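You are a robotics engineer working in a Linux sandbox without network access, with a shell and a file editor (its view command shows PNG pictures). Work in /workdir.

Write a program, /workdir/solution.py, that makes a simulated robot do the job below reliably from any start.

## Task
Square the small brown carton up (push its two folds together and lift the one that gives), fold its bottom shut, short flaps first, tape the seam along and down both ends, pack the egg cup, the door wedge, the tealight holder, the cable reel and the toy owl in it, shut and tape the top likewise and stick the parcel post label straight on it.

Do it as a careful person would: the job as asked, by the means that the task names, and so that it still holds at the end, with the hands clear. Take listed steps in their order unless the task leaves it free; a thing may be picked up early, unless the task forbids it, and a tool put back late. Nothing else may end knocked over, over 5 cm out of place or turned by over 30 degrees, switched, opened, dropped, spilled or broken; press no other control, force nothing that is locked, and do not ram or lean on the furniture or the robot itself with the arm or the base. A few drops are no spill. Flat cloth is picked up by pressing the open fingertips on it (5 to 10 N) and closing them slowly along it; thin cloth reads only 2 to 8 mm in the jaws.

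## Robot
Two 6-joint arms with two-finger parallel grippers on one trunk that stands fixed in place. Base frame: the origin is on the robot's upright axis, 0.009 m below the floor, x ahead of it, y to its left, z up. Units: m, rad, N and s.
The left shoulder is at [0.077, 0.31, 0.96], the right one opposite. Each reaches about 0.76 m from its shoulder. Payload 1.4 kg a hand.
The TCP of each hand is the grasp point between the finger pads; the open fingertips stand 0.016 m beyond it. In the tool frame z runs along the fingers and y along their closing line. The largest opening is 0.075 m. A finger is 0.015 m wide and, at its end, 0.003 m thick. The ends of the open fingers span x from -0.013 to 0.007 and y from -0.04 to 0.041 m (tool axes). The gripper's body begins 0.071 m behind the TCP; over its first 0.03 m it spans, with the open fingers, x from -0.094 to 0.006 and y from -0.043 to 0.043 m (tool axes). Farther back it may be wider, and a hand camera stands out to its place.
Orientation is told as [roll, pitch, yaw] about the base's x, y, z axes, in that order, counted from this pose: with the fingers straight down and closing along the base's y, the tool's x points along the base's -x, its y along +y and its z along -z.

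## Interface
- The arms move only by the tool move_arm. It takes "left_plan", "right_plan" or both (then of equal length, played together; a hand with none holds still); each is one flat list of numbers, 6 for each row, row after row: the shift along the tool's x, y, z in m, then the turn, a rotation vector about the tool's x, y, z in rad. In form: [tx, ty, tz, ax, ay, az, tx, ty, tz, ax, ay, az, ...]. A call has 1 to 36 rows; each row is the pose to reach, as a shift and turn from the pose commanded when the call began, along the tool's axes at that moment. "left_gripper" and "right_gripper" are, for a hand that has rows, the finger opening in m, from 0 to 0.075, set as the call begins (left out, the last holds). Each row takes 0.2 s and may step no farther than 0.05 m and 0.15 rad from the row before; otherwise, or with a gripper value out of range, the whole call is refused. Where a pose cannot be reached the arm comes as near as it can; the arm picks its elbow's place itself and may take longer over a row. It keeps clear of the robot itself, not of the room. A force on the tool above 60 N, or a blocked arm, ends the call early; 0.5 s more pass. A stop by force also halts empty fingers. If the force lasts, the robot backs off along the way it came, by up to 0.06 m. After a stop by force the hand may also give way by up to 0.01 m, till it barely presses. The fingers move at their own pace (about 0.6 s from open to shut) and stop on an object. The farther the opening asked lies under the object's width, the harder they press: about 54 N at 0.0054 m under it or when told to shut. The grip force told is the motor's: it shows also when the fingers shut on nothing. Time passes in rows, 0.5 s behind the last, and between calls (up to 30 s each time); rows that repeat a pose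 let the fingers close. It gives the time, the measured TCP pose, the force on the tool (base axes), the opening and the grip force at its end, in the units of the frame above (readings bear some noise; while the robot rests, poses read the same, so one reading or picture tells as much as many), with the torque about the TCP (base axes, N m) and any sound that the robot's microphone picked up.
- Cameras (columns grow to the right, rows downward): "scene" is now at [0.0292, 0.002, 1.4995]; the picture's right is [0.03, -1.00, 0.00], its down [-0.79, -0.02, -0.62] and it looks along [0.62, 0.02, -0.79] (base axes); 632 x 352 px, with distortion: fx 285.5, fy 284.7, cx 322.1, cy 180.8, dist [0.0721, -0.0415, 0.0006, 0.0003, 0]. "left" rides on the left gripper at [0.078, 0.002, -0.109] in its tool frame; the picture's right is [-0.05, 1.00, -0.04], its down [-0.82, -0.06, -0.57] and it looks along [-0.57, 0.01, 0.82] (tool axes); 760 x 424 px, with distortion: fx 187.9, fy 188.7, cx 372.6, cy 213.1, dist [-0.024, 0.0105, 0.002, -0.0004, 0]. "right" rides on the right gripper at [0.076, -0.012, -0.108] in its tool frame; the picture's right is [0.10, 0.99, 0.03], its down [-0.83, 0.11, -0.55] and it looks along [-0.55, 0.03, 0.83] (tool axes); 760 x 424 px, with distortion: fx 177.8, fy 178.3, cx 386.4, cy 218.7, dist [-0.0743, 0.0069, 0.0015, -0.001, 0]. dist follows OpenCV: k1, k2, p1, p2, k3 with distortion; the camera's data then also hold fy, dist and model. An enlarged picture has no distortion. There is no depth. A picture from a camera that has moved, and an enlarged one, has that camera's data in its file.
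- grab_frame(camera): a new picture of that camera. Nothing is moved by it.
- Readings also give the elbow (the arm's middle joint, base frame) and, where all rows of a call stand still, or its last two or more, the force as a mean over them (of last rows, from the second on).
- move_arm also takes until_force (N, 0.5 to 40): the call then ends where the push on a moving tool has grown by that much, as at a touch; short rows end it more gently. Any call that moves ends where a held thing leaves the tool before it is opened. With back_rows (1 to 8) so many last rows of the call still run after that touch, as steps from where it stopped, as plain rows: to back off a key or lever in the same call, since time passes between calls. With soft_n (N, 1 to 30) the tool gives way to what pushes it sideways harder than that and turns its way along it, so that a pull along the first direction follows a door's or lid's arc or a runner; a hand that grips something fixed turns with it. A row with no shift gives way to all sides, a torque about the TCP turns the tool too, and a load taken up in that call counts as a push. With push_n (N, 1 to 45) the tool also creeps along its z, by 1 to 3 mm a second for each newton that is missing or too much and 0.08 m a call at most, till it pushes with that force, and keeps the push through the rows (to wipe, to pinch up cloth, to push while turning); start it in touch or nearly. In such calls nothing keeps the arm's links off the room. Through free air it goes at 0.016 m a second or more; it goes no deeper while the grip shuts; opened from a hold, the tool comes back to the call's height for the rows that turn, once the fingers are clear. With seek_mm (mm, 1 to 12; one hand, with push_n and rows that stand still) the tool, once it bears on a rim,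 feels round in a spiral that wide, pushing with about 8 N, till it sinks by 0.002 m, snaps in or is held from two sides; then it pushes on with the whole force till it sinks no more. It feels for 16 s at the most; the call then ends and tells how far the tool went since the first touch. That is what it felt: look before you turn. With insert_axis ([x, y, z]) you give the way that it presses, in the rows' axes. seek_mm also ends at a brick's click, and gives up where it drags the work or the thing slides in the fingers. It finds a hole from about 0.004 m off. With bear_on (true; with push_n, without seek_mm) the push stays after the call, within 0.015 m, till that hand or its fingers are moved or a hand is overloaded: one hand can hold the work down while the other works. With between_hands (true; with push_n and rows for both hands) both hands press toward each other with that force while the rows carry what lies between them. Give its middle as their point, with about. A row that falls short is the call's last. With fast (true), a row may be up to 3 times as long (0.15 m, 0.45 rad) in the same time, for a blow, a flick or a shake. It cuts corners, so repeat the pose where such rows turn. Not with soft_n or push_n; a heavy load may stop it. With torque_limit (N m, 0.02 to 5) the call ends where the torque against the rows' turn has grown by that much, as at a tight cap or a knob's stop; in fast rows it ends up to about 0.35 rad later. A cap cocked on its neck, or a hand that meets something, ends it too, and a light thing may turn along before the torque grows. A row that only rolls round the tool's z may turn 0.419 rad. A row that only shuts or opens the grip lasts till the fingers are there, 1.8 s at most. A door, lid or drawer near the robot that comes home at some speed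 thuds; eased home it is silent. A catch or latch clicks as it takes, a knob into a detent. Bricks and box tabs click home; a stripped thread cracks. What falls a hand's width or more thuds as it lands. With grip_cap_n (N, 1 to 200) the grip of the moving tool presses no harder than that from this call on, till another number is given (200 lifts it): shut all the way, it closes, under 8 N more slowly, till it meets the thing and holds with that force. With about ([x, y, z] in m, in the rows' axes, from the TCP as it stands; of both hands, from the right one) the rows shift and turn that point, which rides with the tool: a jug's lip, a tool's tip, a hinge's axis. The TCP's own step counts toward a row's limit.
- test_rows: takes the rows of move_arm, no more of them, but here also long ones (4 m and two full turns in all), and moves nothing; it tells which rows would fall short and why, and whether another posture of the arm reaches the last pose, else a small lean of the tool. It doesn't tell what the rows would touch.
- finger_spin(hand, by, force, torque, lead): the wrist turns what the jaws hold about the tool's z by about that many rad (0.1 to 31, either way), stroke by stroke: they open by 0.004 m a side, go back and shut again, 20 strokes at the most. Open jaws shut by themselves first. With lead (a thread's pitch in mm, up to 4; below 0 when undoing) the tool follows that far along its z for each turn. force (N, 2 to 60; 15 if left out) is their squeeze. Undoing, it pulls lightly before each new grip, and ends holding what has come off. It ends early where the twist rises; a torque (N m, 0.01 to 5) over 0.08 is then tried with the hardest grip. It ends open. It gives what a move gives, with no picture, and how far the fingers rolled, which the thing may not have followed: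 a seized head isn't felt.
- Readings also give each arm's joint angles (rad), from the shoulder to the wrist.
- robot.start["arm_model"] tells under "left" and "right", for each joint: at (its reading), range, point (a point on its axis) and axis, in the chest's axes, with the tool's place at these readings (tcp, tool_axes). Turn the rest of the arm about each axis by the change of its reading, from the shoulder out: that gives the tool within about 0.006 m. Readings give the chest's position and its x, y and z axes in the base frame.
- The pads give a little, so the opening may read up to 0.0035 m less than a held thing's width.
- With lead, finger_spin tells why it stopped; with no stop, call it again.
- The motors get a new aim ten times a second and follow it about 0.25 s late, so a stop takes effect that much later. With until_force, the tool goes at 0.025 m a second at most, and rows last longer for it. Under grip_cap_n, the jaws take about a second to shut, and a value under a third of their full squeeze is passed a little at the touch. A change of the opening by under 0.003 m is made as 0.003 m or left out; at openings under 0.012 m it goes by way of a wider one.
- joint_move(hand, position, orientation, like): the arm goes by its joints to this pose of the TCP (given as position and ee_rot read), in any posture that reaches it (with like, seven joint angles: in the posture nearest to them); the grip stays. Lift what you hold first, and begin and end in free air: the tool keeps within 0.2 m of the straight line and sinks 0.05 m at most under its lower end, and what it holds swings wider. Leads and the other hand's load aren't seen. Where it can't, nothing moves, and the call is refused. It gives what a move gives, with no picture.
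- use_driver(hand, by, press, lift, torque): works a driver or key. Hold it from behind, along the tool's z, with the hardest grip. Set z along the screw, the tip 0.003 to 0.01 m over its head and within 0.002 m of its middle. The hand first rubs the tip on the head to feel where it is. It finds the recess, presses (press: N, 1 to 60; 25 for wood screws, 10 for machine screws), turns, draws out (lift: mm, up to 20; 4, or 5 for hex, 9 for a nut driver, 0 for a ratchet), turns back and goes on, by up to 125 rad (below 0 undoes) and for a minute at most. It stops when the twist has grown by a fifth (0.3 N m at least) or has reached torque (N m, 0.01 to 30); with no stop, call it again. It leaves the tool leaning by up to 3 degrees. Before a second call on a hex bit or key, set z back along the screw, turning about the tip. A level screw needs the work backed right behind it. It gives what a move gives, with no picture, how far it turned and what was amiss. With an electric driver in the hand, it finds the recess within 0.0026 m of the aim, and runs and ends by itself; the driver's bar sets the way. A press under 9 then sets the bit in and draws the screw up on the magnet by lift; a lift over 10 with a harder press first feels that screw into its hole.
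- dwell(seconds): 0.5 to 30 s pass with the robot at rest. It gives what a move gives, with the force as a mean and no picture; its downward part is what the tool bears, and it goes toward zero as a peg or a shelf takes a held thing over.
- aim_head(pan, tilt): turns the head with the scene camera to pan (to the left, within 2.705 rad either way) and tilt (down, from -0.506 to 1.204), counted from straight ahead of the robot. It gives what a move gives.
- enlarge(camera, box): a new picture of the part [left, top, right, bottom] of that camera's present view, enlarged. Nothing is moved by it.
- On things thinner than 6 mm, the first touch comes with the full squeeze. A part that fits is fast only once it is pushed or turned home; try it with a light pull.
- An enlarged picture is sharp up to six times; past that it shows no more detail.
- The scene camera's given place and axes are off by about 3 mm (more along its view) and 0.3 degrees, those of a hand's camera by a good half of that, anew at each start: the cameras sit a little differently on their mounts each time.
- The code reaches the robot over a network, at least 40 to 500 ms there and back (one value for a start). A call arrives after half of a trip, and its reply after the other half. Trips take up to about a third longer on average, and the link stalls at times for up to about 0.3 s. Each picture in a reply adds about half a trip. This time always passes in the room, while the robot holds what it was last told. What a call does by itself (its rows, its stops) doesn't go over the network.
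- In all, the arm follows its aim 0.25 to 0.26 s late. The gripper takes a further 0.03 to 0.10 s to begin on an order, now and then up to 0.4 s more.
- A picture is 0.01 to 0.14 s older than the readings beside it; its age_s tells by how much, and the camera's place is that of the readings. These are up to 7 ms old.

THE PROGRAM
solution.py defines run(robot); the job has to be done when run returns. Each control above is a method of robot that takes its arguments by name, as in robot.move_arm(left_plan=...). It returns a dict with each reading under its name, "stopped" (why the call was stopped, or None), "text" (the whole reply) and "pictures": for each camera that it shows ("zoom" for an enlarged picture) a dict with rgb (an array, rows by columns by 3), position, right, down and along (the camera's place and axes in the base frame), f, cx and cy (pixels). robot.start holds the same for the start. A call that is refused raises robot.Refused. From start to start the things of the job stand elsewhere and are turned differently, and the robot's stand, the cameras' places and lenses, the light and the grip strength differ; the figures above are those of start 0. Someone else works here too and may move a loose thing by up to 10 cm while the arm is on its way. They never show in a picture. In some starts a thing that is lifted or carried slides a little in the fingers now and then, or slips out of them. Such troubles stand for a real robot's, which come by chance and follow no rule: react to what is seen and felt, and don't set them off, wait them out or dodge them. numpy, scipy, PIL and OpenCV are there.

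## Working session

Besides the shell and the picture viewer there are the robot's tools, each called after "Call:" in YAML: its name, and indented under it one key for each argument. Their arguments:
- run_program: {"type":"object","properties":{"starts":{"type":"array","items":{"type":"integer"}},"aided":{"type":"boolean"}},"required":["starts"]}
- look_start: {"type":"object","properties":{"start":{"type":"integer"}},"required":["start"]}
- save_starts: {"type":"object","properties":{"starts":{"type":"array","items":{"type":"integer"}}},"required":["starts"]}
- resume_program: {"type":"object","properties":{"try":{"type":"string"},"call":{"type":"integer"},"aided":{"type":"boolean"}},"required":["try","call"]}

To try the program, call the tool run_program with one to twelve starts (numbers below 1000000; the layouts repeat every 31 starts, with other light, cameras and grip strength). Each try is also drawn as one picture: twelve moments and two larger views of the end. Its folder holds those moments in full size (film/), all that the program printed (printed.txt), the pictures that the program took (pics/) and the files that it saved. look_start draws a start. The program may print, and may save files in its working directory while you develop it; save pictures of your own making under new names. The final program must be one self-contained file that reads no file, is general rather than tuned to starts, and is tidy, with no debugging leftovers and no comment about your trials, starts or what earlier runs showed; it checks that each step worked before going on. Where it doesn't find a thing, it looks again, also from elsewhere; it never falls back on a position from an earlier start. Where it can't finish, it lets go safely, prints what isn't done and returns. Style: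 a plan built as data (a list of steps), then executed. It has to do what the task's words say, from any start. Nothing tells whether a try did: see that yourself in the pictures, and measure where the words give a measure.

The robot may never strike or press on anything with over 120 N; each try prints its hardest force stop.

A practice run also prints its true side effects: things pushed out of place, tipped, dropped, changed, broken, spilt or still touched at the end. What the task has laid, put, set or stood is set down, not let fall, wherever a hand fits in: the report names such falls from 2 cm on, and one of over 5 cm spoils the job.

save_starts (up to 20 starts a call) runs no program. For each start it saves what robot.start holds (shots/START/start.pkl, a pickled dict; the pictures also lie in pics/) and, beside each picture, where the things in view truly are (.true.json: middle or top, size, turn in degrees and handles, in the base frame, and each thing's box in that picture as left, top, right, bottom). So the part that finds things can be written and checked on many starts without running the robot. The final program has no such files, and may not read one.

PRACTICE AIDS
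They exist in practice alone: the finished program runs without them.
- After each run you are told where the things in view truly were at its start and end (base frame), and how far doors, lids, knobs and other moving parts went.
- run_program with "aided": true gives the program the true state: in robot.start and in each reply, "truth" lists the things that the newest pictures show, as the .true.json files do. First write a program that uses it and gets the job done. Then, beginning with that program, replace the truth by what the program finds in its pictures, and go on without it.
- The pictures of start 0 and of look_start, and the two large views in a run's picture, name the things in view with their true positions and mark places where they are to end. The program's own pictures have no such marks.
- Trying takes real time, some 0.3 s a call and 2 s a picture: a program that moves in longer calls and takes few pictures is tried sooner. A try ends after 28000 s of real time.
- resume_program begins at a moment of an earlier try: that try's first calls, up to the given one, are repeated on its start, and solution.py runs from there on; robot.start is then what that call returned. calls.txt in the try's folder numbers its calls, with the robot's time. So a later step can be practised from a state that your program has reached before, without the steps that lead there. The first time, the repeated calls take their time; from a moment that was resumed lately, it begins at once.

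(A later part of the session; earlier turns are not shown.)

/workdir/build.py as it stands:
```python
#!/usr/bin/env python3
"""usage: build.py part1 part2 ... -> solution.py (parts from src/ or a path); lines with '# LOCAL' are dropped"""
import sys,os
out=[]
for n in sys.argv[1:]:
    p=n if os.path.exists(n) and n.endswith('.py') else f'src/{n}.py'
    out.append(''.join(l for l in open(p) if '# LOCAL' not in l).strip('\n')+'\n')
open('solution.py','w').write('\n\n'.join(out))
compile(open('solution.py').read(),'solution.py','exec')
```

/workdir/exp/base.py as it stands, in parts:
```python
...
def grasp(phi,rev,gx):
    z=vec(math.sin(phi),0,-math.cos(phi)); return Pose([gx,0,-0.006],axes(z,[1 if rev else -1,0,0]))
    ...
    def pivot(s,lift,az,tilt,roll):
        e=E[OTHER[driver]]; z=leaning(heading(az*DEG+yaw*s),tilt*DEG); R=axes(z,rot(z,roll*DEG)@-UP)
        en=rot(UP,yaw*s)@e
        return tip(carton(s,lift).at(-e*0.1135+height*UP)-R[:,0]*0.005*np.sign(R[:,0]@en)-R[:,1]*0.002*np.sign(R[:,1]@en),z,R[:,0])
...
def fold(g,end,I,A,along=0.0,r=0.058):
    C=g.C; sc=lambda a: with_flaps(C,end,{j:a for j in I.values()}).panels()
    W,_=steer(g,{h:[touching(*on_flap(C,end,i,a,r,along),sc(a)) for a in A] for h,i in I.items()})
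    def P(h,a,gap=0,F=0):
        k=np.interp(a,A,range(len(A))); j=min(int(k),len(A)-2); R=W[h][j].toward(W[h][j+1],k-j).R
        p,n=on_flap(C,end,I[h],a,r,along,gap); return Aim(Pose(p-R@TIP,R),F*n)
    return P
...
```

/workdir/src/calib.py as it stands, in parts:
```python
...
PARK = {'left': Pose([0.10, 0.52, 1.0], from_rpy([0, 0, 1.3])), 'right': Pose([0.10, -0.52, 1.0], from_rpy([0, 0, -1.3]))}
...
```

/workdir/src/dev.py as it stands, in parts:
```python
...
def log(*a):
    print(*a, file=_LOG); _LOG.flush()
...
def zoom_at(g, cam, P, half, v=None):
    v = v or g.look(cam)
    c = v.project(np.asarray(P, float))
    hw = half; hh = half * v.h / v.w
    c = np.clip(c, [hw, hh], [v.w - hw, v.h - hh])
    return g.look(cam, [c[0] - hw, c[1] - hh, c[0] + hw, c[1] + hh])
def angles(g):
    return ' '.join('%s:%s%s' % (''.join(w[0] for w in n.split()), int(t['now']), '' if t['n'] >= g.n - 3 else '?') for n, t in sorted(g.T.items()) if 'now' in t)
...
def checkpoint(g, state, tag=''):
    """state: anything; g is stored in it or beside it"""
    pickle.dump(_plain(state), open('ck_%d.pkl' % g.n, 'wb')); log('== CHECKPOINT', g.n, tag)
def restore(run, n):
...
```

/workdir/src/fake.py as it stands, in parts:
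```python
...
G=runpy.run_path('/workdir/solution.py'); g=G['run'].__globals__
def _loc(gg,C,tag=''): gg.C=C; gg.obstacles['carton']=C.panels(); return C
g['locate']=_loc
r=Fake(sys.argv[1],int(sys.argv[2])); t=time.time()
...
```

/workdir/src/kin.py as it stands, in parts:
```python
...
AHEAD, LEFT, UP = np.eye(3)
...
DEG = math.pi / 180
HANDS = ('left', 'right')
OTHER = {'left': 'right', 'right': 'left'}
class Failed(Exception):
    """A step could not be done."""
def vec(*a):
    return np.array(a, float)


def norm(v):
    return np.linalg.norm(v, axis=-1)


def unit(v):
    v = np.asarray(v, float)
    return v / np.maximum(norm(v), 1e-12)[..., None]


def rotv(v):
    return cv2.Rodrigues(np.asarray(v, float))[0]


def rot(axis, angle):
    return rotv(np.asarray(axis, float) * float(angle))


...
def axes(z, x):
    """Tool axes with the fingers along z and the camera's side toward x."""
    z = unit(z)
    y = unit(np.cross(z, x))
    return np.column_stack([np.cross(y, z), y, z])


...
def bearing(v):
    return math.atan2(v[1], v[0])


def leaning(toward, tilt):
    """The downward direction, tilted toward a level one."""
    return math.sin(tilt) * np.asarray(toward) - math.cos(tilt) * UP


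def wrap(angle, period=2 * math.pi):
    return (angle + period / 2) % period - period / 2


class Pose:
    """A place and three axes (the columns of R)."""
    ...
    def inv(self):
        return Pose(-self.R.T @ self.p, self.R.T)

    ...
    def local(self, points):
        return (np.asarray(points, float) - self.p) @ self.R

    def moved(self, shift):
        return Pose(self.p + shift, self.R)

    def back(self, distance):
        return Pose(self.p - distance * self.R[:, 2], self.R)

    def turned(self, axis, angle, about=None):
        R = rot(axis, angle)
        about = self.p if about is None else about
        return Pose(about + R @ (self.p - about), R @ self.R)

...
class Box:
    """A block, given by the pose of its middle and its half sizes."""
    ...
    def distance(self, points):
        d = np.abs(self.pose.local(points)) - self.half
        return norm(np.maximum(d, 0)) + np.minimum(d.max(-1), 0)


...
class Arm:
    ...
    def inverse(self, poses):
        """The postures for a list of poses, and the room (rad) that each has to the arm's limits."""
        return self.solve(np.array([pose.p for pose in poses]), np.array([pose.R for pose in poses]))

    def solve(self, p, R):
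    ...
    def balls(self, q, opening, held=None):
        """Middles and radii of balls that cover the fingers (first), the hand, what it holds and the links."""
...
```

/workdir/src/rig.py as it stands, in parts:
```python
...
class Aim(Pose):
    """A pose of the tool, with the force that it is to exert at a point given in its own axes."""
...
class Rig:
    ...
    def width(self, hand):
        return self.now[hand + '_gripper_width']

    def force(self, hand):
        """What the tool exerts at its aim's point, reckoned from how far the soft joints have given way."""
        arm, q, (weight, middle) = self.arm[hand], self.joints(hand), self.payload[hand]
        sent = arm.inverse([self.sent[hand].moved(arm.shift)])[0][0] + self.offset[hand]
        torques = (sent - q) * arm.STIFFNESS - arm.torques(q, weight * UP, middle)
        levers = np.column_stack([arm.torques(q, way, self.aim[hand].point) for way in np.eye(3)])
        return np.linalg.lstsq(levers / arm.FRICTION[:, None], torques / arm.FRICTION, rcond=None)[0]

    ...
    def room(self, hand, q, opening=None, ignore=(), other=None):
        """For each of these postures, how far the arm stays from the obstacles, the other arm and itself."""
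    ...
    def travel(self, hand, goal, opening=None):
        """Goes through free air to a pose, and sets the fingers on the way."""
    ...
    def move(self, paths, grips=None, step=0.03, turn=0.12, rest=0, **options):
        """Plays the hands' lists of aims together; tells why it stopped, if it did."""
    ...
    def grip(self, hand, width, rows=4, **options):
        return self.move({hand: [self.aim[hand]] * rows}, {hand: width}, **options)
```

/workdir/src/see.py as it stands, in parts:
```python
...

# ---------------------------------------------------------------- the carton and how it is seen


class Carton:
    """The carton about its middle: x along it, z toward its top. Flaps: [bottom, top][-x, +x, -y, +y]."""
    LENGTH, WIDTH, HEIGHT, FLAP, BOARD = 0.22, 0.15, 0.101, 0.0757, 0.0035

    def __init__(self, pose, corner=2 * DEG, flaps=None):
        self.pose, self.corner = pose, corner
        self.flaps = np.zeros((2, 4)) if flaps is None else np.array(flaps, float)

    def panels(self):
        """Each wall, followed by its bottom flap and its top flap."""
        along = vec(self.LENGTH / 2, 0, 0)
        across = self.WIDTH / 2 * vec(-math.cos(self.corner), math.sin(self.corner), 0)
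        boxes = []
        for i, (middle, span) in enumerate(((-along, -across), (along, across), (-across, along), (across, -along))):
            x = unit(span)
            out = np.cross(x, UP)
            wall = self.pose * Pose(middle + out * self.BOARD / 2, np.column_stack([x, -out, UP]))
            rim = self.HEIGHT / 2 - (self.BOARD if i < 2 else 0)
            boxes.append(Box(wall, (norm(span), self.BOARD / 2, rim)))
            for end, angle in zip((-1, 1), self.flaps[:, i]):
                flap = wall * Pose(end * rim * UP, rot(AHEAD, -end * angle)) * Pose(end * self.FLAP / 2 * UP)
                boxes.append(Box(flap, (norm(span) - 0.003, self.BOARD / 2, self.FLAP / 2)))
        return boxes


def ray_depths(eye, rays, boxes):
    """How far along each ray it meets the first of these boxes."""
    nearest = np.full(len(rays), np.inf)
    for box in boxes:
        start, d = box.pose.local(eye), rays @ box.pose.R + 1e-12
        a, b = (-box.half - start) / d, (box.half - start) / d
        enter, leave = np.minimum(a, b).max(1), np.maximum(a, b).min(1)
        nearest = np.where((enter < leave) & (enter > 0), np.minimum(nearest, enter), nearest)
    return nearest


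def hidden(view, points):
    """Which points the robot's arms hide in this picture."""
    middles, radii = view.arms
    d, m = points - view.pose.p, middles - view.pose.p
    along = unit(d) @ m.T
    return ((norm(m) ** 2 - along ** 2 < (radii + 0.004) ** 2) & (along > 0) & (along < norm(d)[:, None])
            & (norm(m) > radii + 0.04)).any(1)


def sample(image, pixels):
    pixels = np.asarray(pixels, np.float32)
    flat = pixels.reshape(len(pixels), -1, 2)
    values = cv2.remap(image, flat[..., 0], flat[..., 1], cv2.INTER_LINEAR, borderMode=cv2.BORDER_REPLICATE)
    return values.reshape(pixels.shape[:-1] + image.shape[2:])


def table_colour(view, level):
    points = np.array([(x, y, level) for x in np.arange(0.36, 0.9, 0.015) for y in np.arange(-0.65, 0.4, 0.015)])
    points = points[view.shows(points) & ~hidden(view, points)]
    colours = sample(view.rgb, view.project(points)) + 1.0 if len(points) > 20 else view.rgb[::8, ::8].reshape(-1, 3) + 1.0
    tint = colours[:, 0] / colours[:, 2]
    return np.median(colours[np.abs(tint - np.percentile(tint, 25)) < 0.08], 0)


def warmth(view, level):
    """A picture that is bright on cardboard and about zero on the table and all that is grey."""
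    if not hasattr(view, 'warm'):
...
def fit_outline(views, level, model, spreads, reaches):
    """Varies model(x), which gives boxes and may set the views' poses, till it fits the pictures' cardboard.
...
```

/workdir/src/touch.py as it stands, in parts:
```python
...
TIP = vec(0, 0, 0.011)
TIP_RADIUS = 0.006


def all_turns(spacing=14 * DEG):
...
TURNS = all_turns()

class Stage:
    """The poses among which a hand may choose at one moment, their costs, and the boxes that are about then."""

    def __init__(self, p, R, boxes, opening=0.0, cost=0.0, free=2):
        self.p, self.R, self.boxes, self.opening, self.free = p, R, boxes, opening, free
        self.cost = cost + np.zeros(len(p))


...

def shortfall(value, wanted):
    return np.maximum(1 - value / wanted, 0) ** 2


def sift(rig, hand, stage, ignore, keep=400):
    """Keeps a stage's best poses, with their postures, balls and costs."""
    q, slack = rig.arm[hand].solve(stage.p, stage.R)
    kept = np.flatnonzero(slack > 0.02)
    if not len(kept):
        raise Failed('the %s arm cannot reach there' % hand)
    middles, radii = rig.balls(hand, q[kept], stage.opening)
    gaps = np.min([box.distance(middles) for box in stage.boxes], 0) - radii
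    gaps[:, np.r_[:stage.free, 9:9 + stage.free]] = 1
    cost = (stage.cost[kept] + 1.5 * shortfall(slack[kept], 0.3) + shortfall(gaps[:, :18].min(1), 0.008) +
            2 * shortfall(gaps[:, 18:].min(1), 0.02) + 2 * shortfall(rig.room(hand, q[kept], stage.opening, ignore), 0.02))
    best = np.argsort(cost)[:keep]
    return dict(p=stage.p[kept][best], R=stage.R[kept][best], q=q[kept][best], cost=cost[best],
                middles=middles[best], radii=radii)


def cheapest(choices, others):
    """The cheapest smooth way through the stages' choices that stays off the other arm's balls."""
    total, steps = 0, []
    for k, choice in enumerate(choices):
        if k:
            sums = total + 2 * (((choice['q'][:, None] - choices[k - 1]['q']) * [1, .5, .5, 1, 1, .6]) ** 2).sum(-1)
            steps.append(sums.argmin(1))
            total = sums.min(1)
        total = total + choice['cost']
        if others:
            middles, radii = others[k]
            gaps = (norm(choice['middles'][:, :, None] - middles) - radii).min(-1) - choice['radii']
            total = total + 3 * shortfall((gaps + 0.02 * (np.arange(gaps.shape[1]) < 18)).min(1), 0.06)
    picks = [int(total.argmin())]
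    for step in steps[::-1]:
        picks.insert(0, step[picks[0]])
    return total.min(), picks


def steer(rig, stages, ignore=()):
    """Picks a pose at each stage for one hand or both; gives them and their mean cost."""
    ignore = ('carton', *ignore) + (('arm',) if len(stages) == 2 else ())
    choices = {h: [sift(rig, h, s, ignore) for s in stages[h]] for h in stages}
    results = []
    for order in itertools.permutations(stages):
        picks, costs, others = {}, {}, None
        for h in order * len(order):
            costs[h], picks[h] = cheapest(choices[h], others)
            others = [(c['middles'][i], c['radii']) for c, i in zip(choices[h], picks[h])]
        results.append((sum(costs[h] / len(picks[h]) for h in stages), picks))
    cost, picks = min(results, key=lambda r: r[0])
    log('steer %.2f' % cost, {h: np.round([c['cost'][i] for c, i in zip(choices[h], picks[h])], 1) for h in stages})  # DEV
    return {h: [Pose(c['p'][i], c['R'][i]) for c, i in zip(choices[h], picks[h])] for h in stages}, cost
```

```bash
cd /workdir && mkdir -p old/ctx4 && cp src/*.py exp/base.py old/ctx4/ && python3 - <<'EOF'
import re
s=open('src/touch.py').read()
a=s.index('class Stage:'); b=s.index('def cheapest')
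s=s[:a]+'''def shortfall(value, wanted):
    return np.maximum(1 - value / wanted, 0) ** 2


def strain(rig, hand, p, R, opening=0.0, boxes=(), ignore=()):
    """The postures for these poses, and how awkward each is: near the arm's limits, these boxes or anything else.

    The fingertips may touch the boxes."""
    q, slack = rig.arm[hand].solve(p, R)
    cost, kept = np.full(len(q), UNREACHED), slack > 0.02
    if kept.any():
        cost[kept] = 1.5 * shortfall(slack[kept], 0.3) + 2 * shortfall(rig.room(hand, q[kept], opening, ignore), 0.02)
    if kept.any() and boxes:
        middles, radii = rig.balls(hand, q[kept], opening)
        gaps = np.min([box.distance(middles) for box in boxes], 0) - radii
        cost[kept] += shortfall(gaps[:, np.r_[2:9, 11:18]].min(1), 0.008) + 2 * shortfall(gaps[:, 18:].min(1), 0.02)
    return q, cost


def choose(rig, hand, options, poses, opening=0.0, scenes=None, ignore=()):
    """Of options, given with their costs, the one whose poses(*option) suit the arm best; gives its cost too."""
    costs = []
    for k, column in enumerate(zip(*(poses(*option) for option in options))):
        p, R = np.array([pose.p for pose in column]), np.array([pose.R for pose in column])
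        costs.append(strain(rig, hand, p, R, opening, scenes[k] if scenes else (), ignore)[1])
    total = np.max(costs, 0) + 0.3 * np.mean(costs, 0) + list(options.values())
    log('choose', hand, list(options)[total.argmin()], '%.2f' % total.min(), np.round(np.array(costs)[:, total.argmin()], 1))  # DEV
    return list(options)[total.argmin()], total.min()


class Touch:
    """The shut fingertips push on a point. Sideways, the fingers lie across the push instead of along it."""

    def __init__(self, point, force, sideways=False):
        self.point, self.force, self.sideways = point, force, sideways

    def choices(self, rig, hand, boxes, ignore, keep=400):
        """The best poses for it, with their postures, balls and costs."""
        p = self.point - TIP_RADIUS * unit(self.force) - TURNS @ TIP
        q, cost = strain(rig, hand, p, TURNS, 0.0, boxes, ignore)
        along = TURNS[:, :, 2] @ unit(self.force)
        cost += 20 * (along - 0.1) ** 2 if self.sideways else 0.3 * (1 - along)
        best = np.argsort(cost)[:keep]
        if cost[best[0]] >= UNREACHED:
            raise Failed('the %s arm cannot reach there' % hand)
        middles, radii = rig.balls(hand, q[best], 0.0)
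        return dict(p=p[best], R=TURNS[best], q=q[best], cost=cost[best], middles=middles, radii=radii)


'''+s[b:]
a=s.index('def steer')
s=s[:a]+'''def steer(rig, touches, scenes, ignore=()):
    """An aim for each touch of one hand or both; scenes holds the boxes that are about at each."""
    ignore = ('carton', *ignore) + (('arm',) if len(touches) == 2 else ())
    choices = {h: [t.choices(rig, h, boxes, ignore) for t, boxes in zip(touches[h], scenes)] for h in touches}
    results = []
    for order in itertools.permutations(touches):
        picks, costs, others = {}, {}, None
        for h in order * len(order):
            costs[h], picks[h] = cheapest(choices[h], others)
            others = [(c['middles'][i], c['radii']) for c, i in zip(choices[h], picks[h])]
        results.append((sum(costs.values()), picks))
    picks = min(results, key=lambda r: r[0])[1]
    log('steer', {h: np.round([c['cost'][i] for c, i in zip(choices[h], picks[h])], 1) for h in touches})  # DEV
    return {h: [Aim(Pose(c['p'][i], c['R'][i]), t.force) for t, c, i in zip(touches[h], choices[h], picks[h])]
            for h in touches}


def eased(aim, gap=0.0):
    """An aim without its force, drawn back by this gap."""
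    return aim.moved(-gap * unit(aim.force))
'''
s=s.replace('TIP_RADIUS = 0.006\n','TIP_RADIUS = 0.006\nUNREACHED = 1000.0\n')
open('src/touch.py','w').write(s)

s=open('src/see.py').read()
s=s.replace('''    """The carton about its middle: x along it, z toward its top. Flaps: [bottom, top][-x, +x, -y, +y]."""''','''    """The carton about its middle: x along it, z through its open ends. Flaps: [lower, upper][-x, +x, -y, +y]."""''')
s=s.replace('''        """Each wall, followed by its bottom flap and its top flap."""''','''        """Each wall, followed by its lower flap and its upper flap; the y of each points inward."""''')
s=s.replace('''        return boxes


def ray_depths''','''        return boxes

    def at(self, pose):
        return Carton(pose, self.corner, self.flaps)

    def folded(self, angles):
        """The same with some upper flaps at other angles, given in degrees for each side."""
        carton = self.at(self.pose)
        for side, angle in angles.items():
            carton.flaps[1, side] = angle * DEG
        return carton

    def resting(self, level):
        lowest = min(box.pose.p[2] - np.abs(box.pose.R[2]) @ box.half for box in self.panels())
        return self.at(self.pose.moved((level - lowest) * UP))

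    def renamed(self):
        """The same standing carton, told with z up and x to the robot's right."""
        R, corner, flaps = self.pose.R, self.corner, self.flaps
        if R[2, 2] < -0.5:
            R, corner, flaps = R * [1, -1, -1], math.pi - corner, flaps[::-1, [0, 1, 3, 2]]
        if R[1, 0] > 0:
            R, flaps = R * [-1, -1, 1], flaps[:, [1, 0, 3, 2]]
        return Carton(Pose(self.pose.p, R), corner, flaps)

    def on_wall(self, side, force, height=0.0, along=0.0):
        """A point on a wall's outside, and a push on it."""
        wall = self.panels()[3 * side].pose
        return wall.at(along, -self.BOARD / 2, height), force * wall.R[:, 1]

    def on_flap(self, side, force, radius=0.058, along=0.0):
        """A point on an upper flap's outside, and a push on it."""
        flap = self.panels()[3 * side + 2].pose
        return flap.at(along, -self.BOARD / 2, radius - self.FLAP / 2), force * flap.R[:, 1]

    def lid(self):
        """The middle of the shut upper end."""
        return Pose(self.pose.p + (self.HEIGHT + self.BOARD) / 2 * UP, rot(UP, bearing(self.pose.R[:, 0])))


def ray_depths''')
s=s.replace('''# ---------------------------------------------------------------- the carton and how it is seen

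''','''# ---------------------------------------------------------------- the carton and how it is seen

LEFT_END, RIGHT_END, NEAR, FAR = range(4)

''')
open('src/see.py','w').write(s)
EOF
cat > src/bench0.py <<'EOF'
from touch import *  # LOCAL
# stand-in for the perception, from the truth (development only)
ITEMS = ('egg cup', 'door wedge', 'tealight holder', 'cable reel', 'toy owl')
def tbox(t,extra=0): return Box(Pose(vec(*t['centre'])+[0,0,extra/2],rot(UP,t['yaw']*DEG)),vec(*t['size'])/2+[0,0,extra/2])
class Bench:
    def view_of(self, P, half=0.42):
        g=self.rig; v=zoom_at(g,'scene',P,g.wide.K[0,0]*half,g.wide); v.pose=v.pose.moved(getattr(g,'bias',0)); return v
    def expect(self, carton):
        self.carton = carton.renamed(); self.rig.obstacles['carton'] = carton.panels()
    def find_carton(self):
        C=self.carton; g=self.rig; v=self.view_of(C.pose.p)
        def make(x): return Carton(Pose(C.pose.p+vec(x[0],x[1],0),rotv([x[4],x[5],x[2]])@C.pose.R),C.corner+x[3],C.flaps+x[6:].reshape(2,4)).resting(self.level)
        x,s=fit_outline([v],self.level,lambda x:make(x).panels(),np.r_[.02,.02,.15,.15,.01,.01,np.where(np.abs(C.flaps.ravel()-math.pi/2)<.1,.001,.1)],(0.07,0.04,0.02,0.01,0.005))
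        self.expect(make(x)); c=self.carton
        log('carton',c.pose.p,'yaw %.1f corner %.1f'%(bearing(c.pose.R[:,0])/DEG,c.corner/DEG),np.round(c.flaps/DEG).ravel(),'%.2f'%s,'off',np.round(x[:2]*1000),'%.1f |'%(x[2]/DEG),g.T['carton']['yaw'],angles(g))
        return c
    def find_gun(self):
        self.rig.obstacles['gun']=gun_boxes(self.gun); return self.gun
    def find_item(self, name):
        self.view_of(vec(.47,0,self.level),.35); g=self.rig
        for n in ITEMS:
            if n not in self.packed: self.items[n]=tbox(g.T[n]); g.obstacles[n]=[self.items[n]]
        return self.items[name]
    def find_label(self):
        t=self.rig.T['parcel post label']; self.label=Pose(t['centre'],rot(UP,(t['yaw']+90)*DEG)); return self.label
def state(b,tag=''):
    g=b.rig; c=g.T['carton']; log('>>',tag,angles(g),c['centre'],c['yaw'],c['tilt'],*[np.round(g.force(h),1) for h in HANDS])
def peek(b,tag='',half=0.42): b.view_of(b.carton.pose.p,half); state(b,tag)
def again(robot,run,n):
    b=restore(run,n); b.rig.robot=robot; return b
EOF
cat > src/handle.py <<'EOF'
from touch import *  # LOCAL

# ---------------------------------------------------------------- moving the standing carton


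def park(rig, hands=HANDS):
    for hand in hands:
        if norm(rig.aim[hand].p - PARK[hand].p) > 0.02:
            rig.travel(hand, PARK[hand])


def bring(rig, goals, openings=None):
    """Takes the hands to these poses, one after the other; a hand that is in the way makes room first."""
    for hand, goal in goals.items():
        opening = openings[hand] if openings else 0.0
        q = rig.arm[hand].inverse([goal])[0]
        first = hand == next(iter(goals))
        if first and rig.room(hand, q, opening)[0] < min(0.03, rig.room(hand, q, opening, ['arm'])[0]):
            park(rig, [OTHER[hand]])
        rig.travel(hand, goal, opening)


def stroke(rig, ways, step=0.012):
    """Comes to the first touch of each hand and plays them all."""
    bring(rig, {h: eased(way[0], 0.022) for h, way in ways.items()})
    return rig.move({h: [eased(way[0])] + way for h, way in ways.items()}, step=step, turn=0.09, rest=2)


def let_off(rig, ways, gap=0.025):
    rig.move({h: [eased(way[-1]), eased(way[-1], gap)] for h, way in ways.items()}, step=0.012)


def shove(bench, spot, turn):
    """Slides and turns the carton on the table, between a fingertip on each of two walls."""
    rig, carton = bench.rig, bench.carton
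    shift = np.r_[spot[:2] - carton.pose.p[:2], 0]
    shares = np.linspace(0, 1, 2 + int(max(abs(turn) / (18 * DEG), norm(shift) / 0.06)))
    cartons = [carton.at(carton.pose.turned(UP, s * turn).moved(s * shift)) for s in shares]
    halfway = carton.at(carton.pose.turned(UP, turn / 2))
    left = min(range(4), key=lambda side: halfway.on_wall(side, 1)[1][1])
    touches = {h: [Touch(*c.on_wall(side, 5, 0.025)) for c in cartons] for h, side in zip(HANDS, (left, left ^ 1))}
    ways = steer(rig, touches, [c.panels() for c in cartons])
    stroke(rig, ways)
    state(bench, 'shoved')  # DEV
    let_off(rig, ways)
    bench.expect(cartons[-1])
    bench.find_carton()


def set_carton(bench, spot, yaw, slack=0.015):
    """Brings the carton to this spot and turn by the shorter way."""
    for _ in range(4):
        pose = bench.carton.pose
        turn = wrap(yaw - bearing(pose.R[:, 0]), math.pi)
        if norm(spot[:2] - pose.p[:2]) < slack and abs(turn) < 7 * slack:
            return
        shove(bench, spot, turn)
        slack *= 1.3
    raise Failed('the carton does not stay where it is put')


def half_turn(bench):
    """Turns the carton end for end, its right end passing on the robot's side."""
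    for yaw in (-135 * DEG, -45 * DEG):
        shove(bench, bench.spot, wrap(yaw - bearing(bench.carton.pose.R[:, 0]) + 70 * DEG, math.pi) - 70 * DEG)
    set_carton(bench, bench.spot, -90 * DEG)


def turn_over(bench, goal):
    """Lifts the carton by its end walls and rolls it over: the open left hand drives, a right fingertip is the pivot."""
    rig, carton = bench.rig, bench.carton
    shares = np.linspace(0, 1, 9)
    squeeze, opening, height = 9, 0.06, -0.012

    def rolled(share, way, lift=0.012):
        pose = carton.pose.turned(carton.pose.R[:, 0], way * share * math.pi)
        return carton.at(pose.moved(share * np.r_[goal[:2] - pose.p[:2], 0])).resting(bench.level + lift)

    def stages(way):
        return [rolled(0, way, 0)] + [rolled(s, way) for s in shares] + [rolled(1, way, -0.002)]

    cartons = {way: stages(way) for way in (-1, 1)}
    walls = {way: [c.panels()[3 * LEFT_END].pose for c in cartons[way]] for way in cartons}

    def driving(way, spin, first, last):
        side = rot(LEFT, spin * DEG) @ UP
        leans = np.interp(np.r_[0, shares, 1], (0, 1), (first, last)) * DEG
        return [wall * fingertips(vec(0, -0.002 - 0.006 * abs(math.sin(lean)), height),
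                                  math.cos(lean) * LEFT + math.sin(lean) * side, side) for wall, lean in zip(walls[way], leans)]

    plans = []
    for way in cartons:
        options = {(way, spin, a, b): (abs(a) + abs(b) + abs(a - b)) / 300 for spin in range(0, 360, 20)
                   for a in (-36, -18, 0, 18, 36) for b in (-36, -18, 0, 18, 36)}
        plans.append(choose(rig, 'left', options, driving, opening, [c.panels() for c in cartons[way]], ('carton', 'arm')))
    option = min(plans, key=lambda plan: plan[1])[0]
    way = option[0]
    ways = steer(rig, {'right': [Touch(*c.on_wall(RIGHT_END, squeeze, height)) for c in cartons[way]]},
                 [c.panels() for c in cartons[way]], ['arm'])
    ways['left'] = [Aim(pose, squeeze * wall.R[:, 1]) for pose, wall in zip(driving(*option), walls[way])]
    bring(rig, {h: eased(ways[h][0], 0.022) for h in HANDS}, {'left': opening, 'right': 0.0})
    rig.move({h: [eased(ways[h][0]), ways[h][0]] for h in HANDS}, step=0.008, rest=2)
    for k in range(1, 11):
        rig.move({h: ways[h][k] for h in HANDS}, step=0.01, turn=0.08, rest=1)
        peek(bench, (k, [np.round((rig.pose(h).p - rig.aim[h].p) * 1000) for h in HANDS]), 0.5)  # DEV
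    let_off(rig, ways)
    bench.expect(cartons[way][-1].resting(bench.level))
    bench.find_carton()
EOF
cat > src/tape.py <<'EOF'
from handle import *  # LOCAL

# ---------------------------------------------------------------- the tape gun

# The gun's axes: the origin in its handle, x toward its roller and z along its roll's axle.
ROLLER, ROLLER_RADIUS = vec(0.235, -0.033, 0), 0.0125
GUN_BALLS = np.array([[x, 0, 0, .021] for x in (-.045, -.015, .015, .05)] +
                     [[.129 + .028 * math.cos(a), .0265 + .028 * math.sin(a), 0, .033] for a in np.arange(6) * math.pi / 3] +
                     [[.19, -.015, -.005, .026], [.225, -.025, .012, .02], [.225, -.025, -.012, .02]])
CARRYING = Pose([0.03, 0, -0.006], axes(leaning(AHEAD, 10 * DEG), -AHEAD))
TAPING = Pose([0.03, 0, -0.006], axes(leaning(AHEAD, 5 * DEG), AHEAD))


def gun_boxes(gun):
    return [Box(gun * Pose([.005, 0, 0]), (.066, .013, .018)), Box(gun * Pose([.125, .0265, 0]), (.057, .053, .029)),
            Box(gun * Pose([.21, -.015, 0]), (.04, .032, .029))]


def take_gun(bench, grasp=TAPING):
    rig = bench.rig
    pose = bench.find_gun() * grasp
    rig.travel('right', pose.back(0.08), 0.06)
    rig.move({'right': pose}, step=0.015, rest=1)
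    rig.grip('right', 0, 5, grip_cap_n=200)
    if not 0.017 < rig.width('right') < 0.028:
        raise Failed('the tape gun is not in the hand')
    bench.grasp = grasp
    rig.payload['right'] = (5.2, grasp.local([0.1, 0.01, 0]))
    rig.held['right'] = np.c_[grasp.local(GUN_BALLS[:, :3]), GUN_BALLS[:, 3]]
    del rig.obstacles['gun']
    rig.move({'right': pose.moved(0.06 * UP)}, step=0.015, rest=1)


def lay_gun(bench, place):
    rig = bench.rig
    pose = place * bench.grasp
    rig.travel('right', pose.moved(0.05 * UP))
    rig.move({'right': pose}, step=0.008, rest=1)
    rig.payload['right'], rig.held['right'], bench.grasp = (0.0, np.zeros(3)), None, None
    rig.move({'right': pose}, rest=2)
    rig.grip('right', 0.06)
    rig.move({'right': pose.back(0.08)})
    bench.gun = place
    bench.find_gun()


def lay_strip(bench):
    """The left hand holds the flaps shut while the gun rolls up the right end and along the seam, past its middle."""
    rig, lid = bench.rig, bench.carton.lid()
    way = -lid.R[:, 0]
    wall = -Carton.LENGTH / 2 - Carton.BOARD - ROLLER_RADIUS

    def holding(height, force, turn, tilt):
        toward = rot(UP, turn * DEG) @ -way
        return Aim(fingertips(lid.at(-0.085, 0, height), leaning(toward, tilt * DEG), -toward), -force * UP)

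    def rolling(along, height, lean, push=0.0, press=0.0):
        axle = np.cross(UP, way)
        x = rot(axle, lean * DEG) @ -UP
        R = np.column_stack([x, np.cross(axle, x), axle])
        gun = Pose(lid.at(-along, 0, height) - R @ ROLLER, R)
        return Aim(gun * bench.grasp, push * way - press * UP, bench.grasp.local(ROLLER))

    def roll(*aims):
        rig.move({'right': list(aims)}, step=0.008, turn=0.06, rest=2)
        peek(bench, np.round(lid.local((rig.pose('right') * bench.grasp.inv()).at(ROLLER)), 4))  # DEV

    hold, _ = choose(rig, 'left', {(turn, tilt): abs(turn) / 60 + abs(tilt - 40) / 50 for turn in (0, 10, 20, 30) for tilt in (35, 45, 55, 65)},
                     lambda *o: [holding(0.075, 0, *o), holding(0, 0, *o)], 0.06, None, ('carton', 'arm'))
    rig.travel('left', holding(0.075, 0, *hold), 0.06)
    rig.move({'left': [holding(0.045, 0, *hold), holding(0.03, 10, *hold), holding(0.002, 18, *hold), holding(0.002, 24, *hold)]}
             if bench.carton.flaps[1, NEAR] < 80 * DEG else {'left': [holding(0.002, 0, *hold), holding(0.002, 22, *hold)]}, step=0.01, rest=1)
    bench.expect(bench.carton.folded(dict.fromkeys(range(4), 90)))
    rig.travel('right', rolling(wall - 0.025, -0.06, -25))
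    roll(rolling(wall, -0.06, -25), rolling(wall, -0.06, -25, 4))
    roll(rolling(wall, -0.01, -25, 4), rolling(wall + 0.003, 0.005, -25, 2), rolling(wall + 0.01, 0.02, -20), rolling(-0.104, 0.018, -10))
    roll(rolling(-0.104, ROLLER_RADIUS, 0), rolling(-0.104, ROLLER_RADIUS, 0, 0, 7), rolling(0.025, ROLLER_RADIUS, 0, 0, 7))
    for lean in (-30, -45, -58):
        roll(rolling(0.025, ROLLER_RADIUS, lean, 0, 4))
    roll(rolling(0.02, 0.05, -50))
    roll(rolling(-0.01, 0.14, -25))
    rig.move({'left': [holding(0.002, 0, *hold), holding(0.05, 0, *hold)]}, step=0.012)
EOF
cat >> src/touch.py <<'EOF'


def fingertips(point, z, x):
    """The pose with the ends of the fingers at this point."""
    return Pose(point, axes(z, x)).back(0.016)
EOF
cat > exp/e14.py <<'EOF'
def run(robot):
    g=restore('037',213); g.robot=robot
    b=Bench(); b.rig=g; b.level=g.zt; b.grasp=g.K; b.gun=g.G2; b.spot=vec(.38,-.19); b.items={}; b.packed=[]
    b.expect(Carton(Pose([.363,-.212,g.zt+.1262],rot(UP,-91*DEG)),90*DEG,[[0]*4,[math.pi/2]*4]))
    g.obstacles['order tray']=[tbox(g.T['order tray'])]; b.find_item('egg cup')
    park(g,['left']); lay_gun(b,g.G2); b.find_carton(); half_turn(b); checkpoint(g,b,'turned')
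    take_gun(b); lay_strip(b); park(g,['left']); lay_gun(b,g.G2); b.find_carton(); checkpoint(g,b,'taped')
    set_carton(b,vec(.40,-.27),-80*DEG); checkpoint(g,b,'set')
    turn_over(b,vec(.40,-.30)); checkpoint(g,b,'over')
EOF
cat > mk <<'EOF'
#!/bin/bash
cd /workdir; ./build.py kin rig see calib touch dev bench0 handle tape $(ls src/pack.py src/label.py src/fold.py 2>/dev/null) exp/$1.py
EOF
python3 - <<'EOF'
s=open('/workdir/src/fake.py').read()
s=s.replace("""def _loc(gg,C,tag=''): gg.C=C; gg.obstacles['carton']=C.panels(); return C
g['locate']=_loc""","""g['Bench'].find_carton=lambda b,*a,**k: b.carton
_w=g['Rig'].width
g['Rig'].width=lambda r,h: {'take_gun':.022,'pick':.04}.get(sys._getframe(1).f_code.co_name) or _w(r,h)""")
open('/workdir/src/fake.py','w').write(s)
EOF
./mk e14; python3 src/fake.py 037 213
```

```text
steer {'left': array([0. , 0. , 0. , 0.1]), 'right': array([0.1, 0. , 0. , 0. ])}
steer {'left': array([0.1, 0. , 0. , 0. , 0. , 0.1, 0.1]), 'right': array([0.2, 0.1, 0.1, 0. , 0. , 0. , 0.1])}
steer {'left': array([0., 0., 0., 0.]), 'right': array([0.2, 0.1, 0.1, 0. ])}
== CHECKPOINT 234 turned
choose left (0, 45) 0.10 [0. 0.]
== CHECKPOINT 264 taped
steer {'left': array([0., 0., 0.]), 'right': array([0. , 0.1, 0.1])}
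== CHECKPOINT 269 set
choose left (-1, 280, -18, 36) 2.28 [0.2 0.1 1.1 0.8 0.1 1.8 0.  0.  0.  0.2 0.5]
choose left (1, 80, 18, 18) 1.92 [0.4 0.1 0.  0.  0.  0.  0.  0.  0.  1.2 1.7]
steer {'right': array([0.1, 0.1, 0.1, 0.1, 0.1, 0.1, 0.1, 0.1, 0.1, 0.1, 0.1])}
== CHECKPOINT 293 over
sim 200 s, cpu 8 s
```

```bash
cd /workdir && python3 - <<'EOF'
s=open('src/handle.py').read()
a=s.index('def turn_over')
s=s[:a]+'''def roll_over(bench, spot):
    """Lifts the carton by its end walls and rolls it a quarter turn: the open left hand drives, a right fingertip is the pivot."""
    rig, carton = bench.rig, bench.carton
    squeeze, opening, height = 9, 0.06, -0.01
    shares = np.r_[0, np.linspace(0, 1, 7), 1]
    shift = np.r_[spot[:2] - carton.pose.p[:2], 0]
    cartons = [carton.at(carton.pose.turned(carton.pose.R[:, 0], -s * math.pi / 2).moved(s * shift)).resting(bench.level + lift)
               for s, lift in zip(shares, [0] + [0.015] * 7 + [-0.002])]
    scenes = [c.panels() for c in cartons]

    def driving(spin, first, last):
        side = rot(LEFT, spin * DEG) @ UP
        return [boxes[3 * LEFT_END].pose * fingertips(vec(0, -0.002 - 0.006 * abs(math.sin(lean)), height),
                                                      math.cos(lean) * LEFT + math.sin(lean) * side, side)
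                for boxes, lean in zip(scenes, (first + shares * (last - first)) * DEG)]

    options = {(spin, a, b): (a + b + abs(a - b)) / 300 for spin in range(0, 360, 15) for a in (0, 10, 20, 30) for b in (0, 10, 20, 30)}
    option, _ = choose(rig, 'left', options, driving, opening, scenes, ('carton', 'arm'))
    ways = steer(rig, {'right': [Touch(*c.on_wall(RIGHT_END, squeeze, height)) for c in cartons]}, scenes, ['arm'])
    ways['left'] = [Aim(pose, -pivot.force) for pose, pivot in zip(driving(*option), ways['right'])]
    bring(rig, {h: eased(ways[h][0], 0.022) for h in HANDS}, {'left': opening, 'right': 0.0})
    rig.move({h: [eased(ways[h][0]), ways[h][0]] for h in HANDS}, step=0.008, rest=2)
    for k in (1, 3, 5, 7):
        rig.move({h: ways[h][k:k + 2] for h in HANDS}, step=0.01, turn=0.08, rest=1)
        peek(bench, (k, [np.round((rig.pose(h).p - rig.aim[h].p) * 1000) for h in HANDS]), 0.5)  # DEV
    let_off(rig, ways)
    bench.expect(cartons[-1].resting(bench.level))
    bench.find_carton()
'''
open('src/handle.py','w').write(s)
s=open('exp/e14.py').read()
s=s[:s.index('    set_carton')]+'''    roll_over(b,vec(.39,-.24)); checkpoint(g,b,'lying'); roll_over(b,vec(.39,-.29)); checkpoint(g,b,'over')
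'''
open('exp/e14.py','w').write(s)
EOF
./mk e14; python3 src/fake.py 037 213 | tail -8
```

```text
== CHECKPOINT 264 taped
choose left (210, 10, 10) 0.08 [0. 0. 0. 0. 0. 0. 0. 0. 0.]
steer {'right': array([0., 0., 0., 0., 0., 0., 0., 0., 0.])}
== CHECKPOINT 276 lying
choose left (330, 30, 30) 0.20 [0. 0. 0. 0. 0. 0. 0. 0. 0.]
steer {'right': array([0. , 0. , 0. , 0. , 0.1, 0.1, 0.1, 0.1, 0.1])}
== CHECKPOINT 288 over
sim 201 s, cpu 8 s
```

Call:
resume_program:
  try: "037_start6"
  call: 213
  aided: true

```text
start 6: the program ran to its end; ended at 883 s after 82 calls; force stops 0; side effects: none; picture: runs/039_start6/film.png
truly, at the start (base frame, m): small brown carton middle [0.425, -0.142, 0.747], turned -108.0 degrees; egg cup middle [0.553, 0.073, 0.771], turned -117.0 degrees; small brown carton inside top [0.382, -0.128, 0.823], turned -108.0 degrees; door wedge middle [0.495, 0.215, 0.765], turned -164.0 degrees; tealight holder middle [0.479, 0.135, 0.765], turned 154.0 degrees; cable reel middle [0.552, 0.139, 0.762], turned 97.0 degrees; toy owl middle [0.485, 0.058, 0.77], turned -80.0 degrees; parcel post label middle [0.663, -0.077, 0.82], turned -96.0 degrees; small brown carton left bottom flap middle [0.354, -0.083, 0.753], turned to 0.0 degrees (shut 90.0, open 0.0); small brown carton front bottom flap middle [0.34, -0.115, 0.747], turned to 0.0 degrees (shut 90.0, open 0.0); small brown carton left wall middle [0.435, -0.108, 0.753], turned to 2.0 degrees (shut 90.0, open 0.0); small brown carton back bottom flap middle [0.295, -0.258, 0.756], turned to 0.0 degrees (shut 90.0, open 0.0); small brown carton back wall middle [0.379, -0.285, 0.756], turned to 178.0 degrees (shut 90.0, open 0.0); small brown carton right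 bottom flap middle [0.288, -0.292, 0.749], turned to -0.0 degrees (shut 90.0, open 0.0); small brown carton left top flap middle [0.516, -0.134, 0.753], turned to 0.0 degrees (shut 90.0, open 0.0); small brown carton front top flap middle [0.509, -0.168, 0.747], turned to 0.0 degrees (shut 90.0, open 0.0)
truly, at the end (base frame, m): small brown carton middle [0.471, -0.299, 0.871], turned 82.0 degrees; egg cup middle [0.555, 0.074, 0.771], turned -117.0 degrees; small brown carton inside top [0.395, -0.289, 0.916], turned 82.0 degrees; door wedge middle [0.497, 0.215, 0.765], turned -164.0 degrees; tealight holder middle [0.481, 0.135, 0.765], turned 155.0 degrees; cable reel middle [0.554, 0.14, 0.762], turned 97.0 degrees; toy owl middle [0.488, 0.058, 0.77], turned -80.0 degrees; parcel post label middle [0.663, -0.077, 0.82], turned -96.0 degrees; small brown carton right top flap middle [0.41, -0.178, 0.786], turned to 1.5 degrees (shut 90.0, open 0.0); small brown carton left top flap middle [0.381, -0.398, 0.786], turned to 1.4 degrees (shut 90.0, open 0.0); small brown carton left wall middle [0.381, -0.399, 0.871], turned to 89.1 degrees (shut 90.0, open 0.0); small brown carton right wall middle [0.41, -0.177, 0.871], turned to 89.1 degrees (shut 90.0, open 0.0); small brown carton left bottom flap middle [0.386, -0.361, 0.914], turned to 96.0 degrees (shut 90.0, open 0.0); small brown carton right bottom flap middle [0.405, -0.215, 0.916], turned to 93.6 degrees (shut 90.0, open 0.0); small brown carton back top flap middle [0.32, -0.277, 0.783], turned to 0.8 degrees (shut 90.0, open 0.0); small brown carton front top flap middle [0.471, -0.299, 0.783], turned to -0.0 degrees (shut 90.0, open 0.0)
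truly, parts that move: small brown carton left bottom flap turns from 90 (shut) to 0 (open) degrees: 0 at the start, 0 to 96.5 on the way, 96 at the end; small brown carton front bottom flap turns from 90 (shut) to 0 (open) degrees: 0 at the start, 0 to 90.6 on the way, 90.6 at the end; small brown carton left wall turns from 90 (shut) to 0 (open) degrees: 2 at the start, 2 to 89.1 on the way, 89.1 at the end; small brown carton back bottom flap turns from 90 (shut) to 0 (open) degrees: 0 at the start, 0 to 90.6 on the way, 90.5 at the end; small brown carton back wall turns from 90 (shut) to 0 (open) degrees: 178 at the start, 90.9 to 178 on the way, 90.9 at the end; small brown carton right bottom flap turns from 90 (shut) to 0 (open) degrees: -0 at the start, -0 to 94.2 on the way, 93.6 at the end; small brown carton left top flap turns from 90 (shut) to 0 (open) degrees: 0 at the start, 0 to 4.8 on the way, 1.4 at the end; small brown carton front top flap turns from 90 (shut) to 0 (open) degrees: 0 at the start, 0 to 0.1 on the way, -0 at the end
```

```bash
cd /workdir; ./lg 039 400 | sed -E 's/ ?[a-z]{2,3}:-?[0-9]+\??//g' | cut -c1-170; ./zs - 5 316
```

```text
runs/039_start6
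carton [ 0.3615 -0.2118  0.8718] yaw -90.2 corner 90.8 [-0. -0.  0.  0. 90. 90. 90. 90.] 0.72 off [-2.  0.] 0.8 | -90.0
steer {'left': array([0. , 0. , 0. , 0.1]), 'right': array([0.1, 0. , 0. , 0. ])}
>> shoved [0.329, -0.135, 0.872] -137.0 90 [-3.8 -2.1 -0.1] [ 4.6  3.7 -0.1]
carton [ 0.3793 -0.1909  0.8719] yaw -137.8 corner 91.0 [ 0. -0. -0.  0. 90. 90. 90. 90.] 0.89 off [-1. -1.] -2.8 | -138.0
steer {'left': array([0.1, 0. , 0. , 0. , 0.1, 0.1]), 'right': array([0.2, 0.1, 0.1, 0. , 0. , 0.1])}
>> shoved [0.445, -0.145, 0.871] 139.0 90 [-3.7 -2.7 -0.1] [ 3.3  3.7 -0.1]
carton [ 0.39   -0.2018  0.8735] yaw -40.7 corner 91.5 [ 1.  0.  0. -1. 90. 90. 90. 90.] 0.73 off [ 10. -12.] 4.3 | 139.0
steer {'left': array([0., 0., 0., 0.]), 'right': array([0.3, 0.1, 0.1, 0. ])}
>> shoved [0.475, -0.19, 0.871] 91.0 90 [-0.9 -3.3  0.4] [-0.7  4.2  0.6]
carton [ 0.3966 -0.1896  0.8726] yaw -89.0 corner 90.8 [-0.  3.  0. -1. 90. 90. 90. 90.] 0.71 off [17.  0.] 1.0 | 91.0
== CHECKPOINT 238 turned
choose left (0, 45) 0.10 [0. 0.]
>> [ 0.1278  0.0042 -0.0554] [0.475, -0.189, 0.871] 91.0 90 [ -0.3   0.1 -20. ] [ 0.8  4.7 -2. ]
     !! heard: rip, rip
>> [0.1033 0.0048 0.0203] [0.475, -0.189, 0.871] 91.0 90 [ -0.3   0.1 -20.1] [-0.1 -0.  -1.2]
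     !! heard: rip, rip, rip
>> [-0.0166  0.0018  0.0141] [0.475, -0.189, 0.871] 91.0 90 [ -0.3   0.1 -20.1] [-0.5  0.7 -7. ]
     !! heard: rip
>> [-0.0179  0.006   0.0147] [0.475, -0.189, 0.871] 91.0 90 [ -0.2   0.1 -20.2] [-0.3  0.6 -3.7]
>> [-0.0152  0.0077  0.0159] [0.476, -0.189, 0.871] 91.0 90 [ -0.3  -0.1 -20.4] [ 2.5  4.  -5.6]
>> [-0.0123  0.0203  0.0389] [0.476, -0.189, 0.871] 91.0 90 [ -0.3  -0.  -20.4] [ 3.5  6.9 -8. ]
>> [-0.0191  0.0025  0.0526] [0.475, -0.189, 0.871] 91.0 90 [ -0.2  -0.1 -20.5] [ 1.4  2.5 -2.1]
     !! heard: snap
>> [0.0093 0.0063 0.1476] [0.475, -0.189, 0.871] 91.0 90 [ -0.2  -0.1 -20.5] [ 1.6  1.5 -3.3]
carton [ 0.3976 -0.1898  0.8721] yaw -88.9 corner 90.8 [-0.  2.  1. -1. 90. 90. 90. 90.] 0.69 off [ 1. -0.] 0.1 | 91.0
== CHECKPOINT 269 taped
choose left (225, 20, 20) 0.13 [0. 0. 0. 0. 0. 0. 0. 0. 0.]
steer {'right': array([0., 0., 0., 0., 0., 0., 0., 0., 0.])}
>> (1, [array([-2.,  4., -9.]), array([-0.,  2., -5.])]) [0.468, -0.194, 0.871] 92.0 90 [-1.1 -7.7  0.3] [-0.8  8.   0.6]
>> (3, [array([-2.,  1., -1.]), array([ 2., -0.,  2.])]) [0.469, -0.212, 0.871] 93.0 90 [-0.7 -7.3  1.2] [-1.4  8.8  0.2]
>> (5, [array([-3.,  1.,  1.]), array([ 2., -0.,  3.])]) [0.469, -0.228, 0.871] 93.0 90 [-0.  -8.2  1.5] [-0.6  8.6 -0.2]
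>> (7, [array([11., -3., 34.]), array([ 1., -3.,  2.])]) [0.472, -0.247, 0.871] 87.0 90 [ -0.7 -10.5  -3.7] [ 0.3 10.  -0.4]
carton [ 0.3741 -0.245   0.8266] yaw -96.0 corner 85.5 [ 1.  2.  1. -2. 90. 90. 90. 90.] 0.28 off [-16.  -5.] -7.1 | 88.0
== CHECKPOINT 282 lying
choose left (345, 30, 30) 0.53 [0.3 0.1 0.  0.  0.  0.  0.  0.  0. ]
steer {'right': array([0.1, 0.1, 0. , 0. , 0.1, 0.1, 0.1, 0.1, 0. ])}
>> (1, [array([ 0.,  4., -6.]), array([ 1.,  2., -3.])]) [0.474, -0.265, 0.877] 83.0 90 [ -0.4 -11.   -2.1] [-0.1  7.4  1. ]
>> (3, [array([ 1.,  3., -3.]), array([2., 2., 4.])]) [0.476, -0.28, 0.871] 82.0 90 [-3.9 -5.3  2.7] [-0.   7.3  0.3]
>> (5, [array([-2.,  1.,  1.]), array([2., 2., 4.])]) [0.473, -0.293, 0.871] 82.0 90 [-2.1 -7.4  1.6] [ 0.3  7.8 -0.1]
>> (7, [array([ 7., -1., 14.]), array([2., 2., 3.])]) [0.471, -0.3, 0.871] 82.0 90 [-2.2 -9.   0.3] [ 0.3  8.2 -0.3]
carton [ 0.3942 -0.2889  0.7982] yaw -97.8 corner 90.9 [90. 90. 90. 90. -1.  2. -4.  2.] 0.74 off [4. 1.] -1.7 | 82.0
== CHECKPOINT 295 over
24
```

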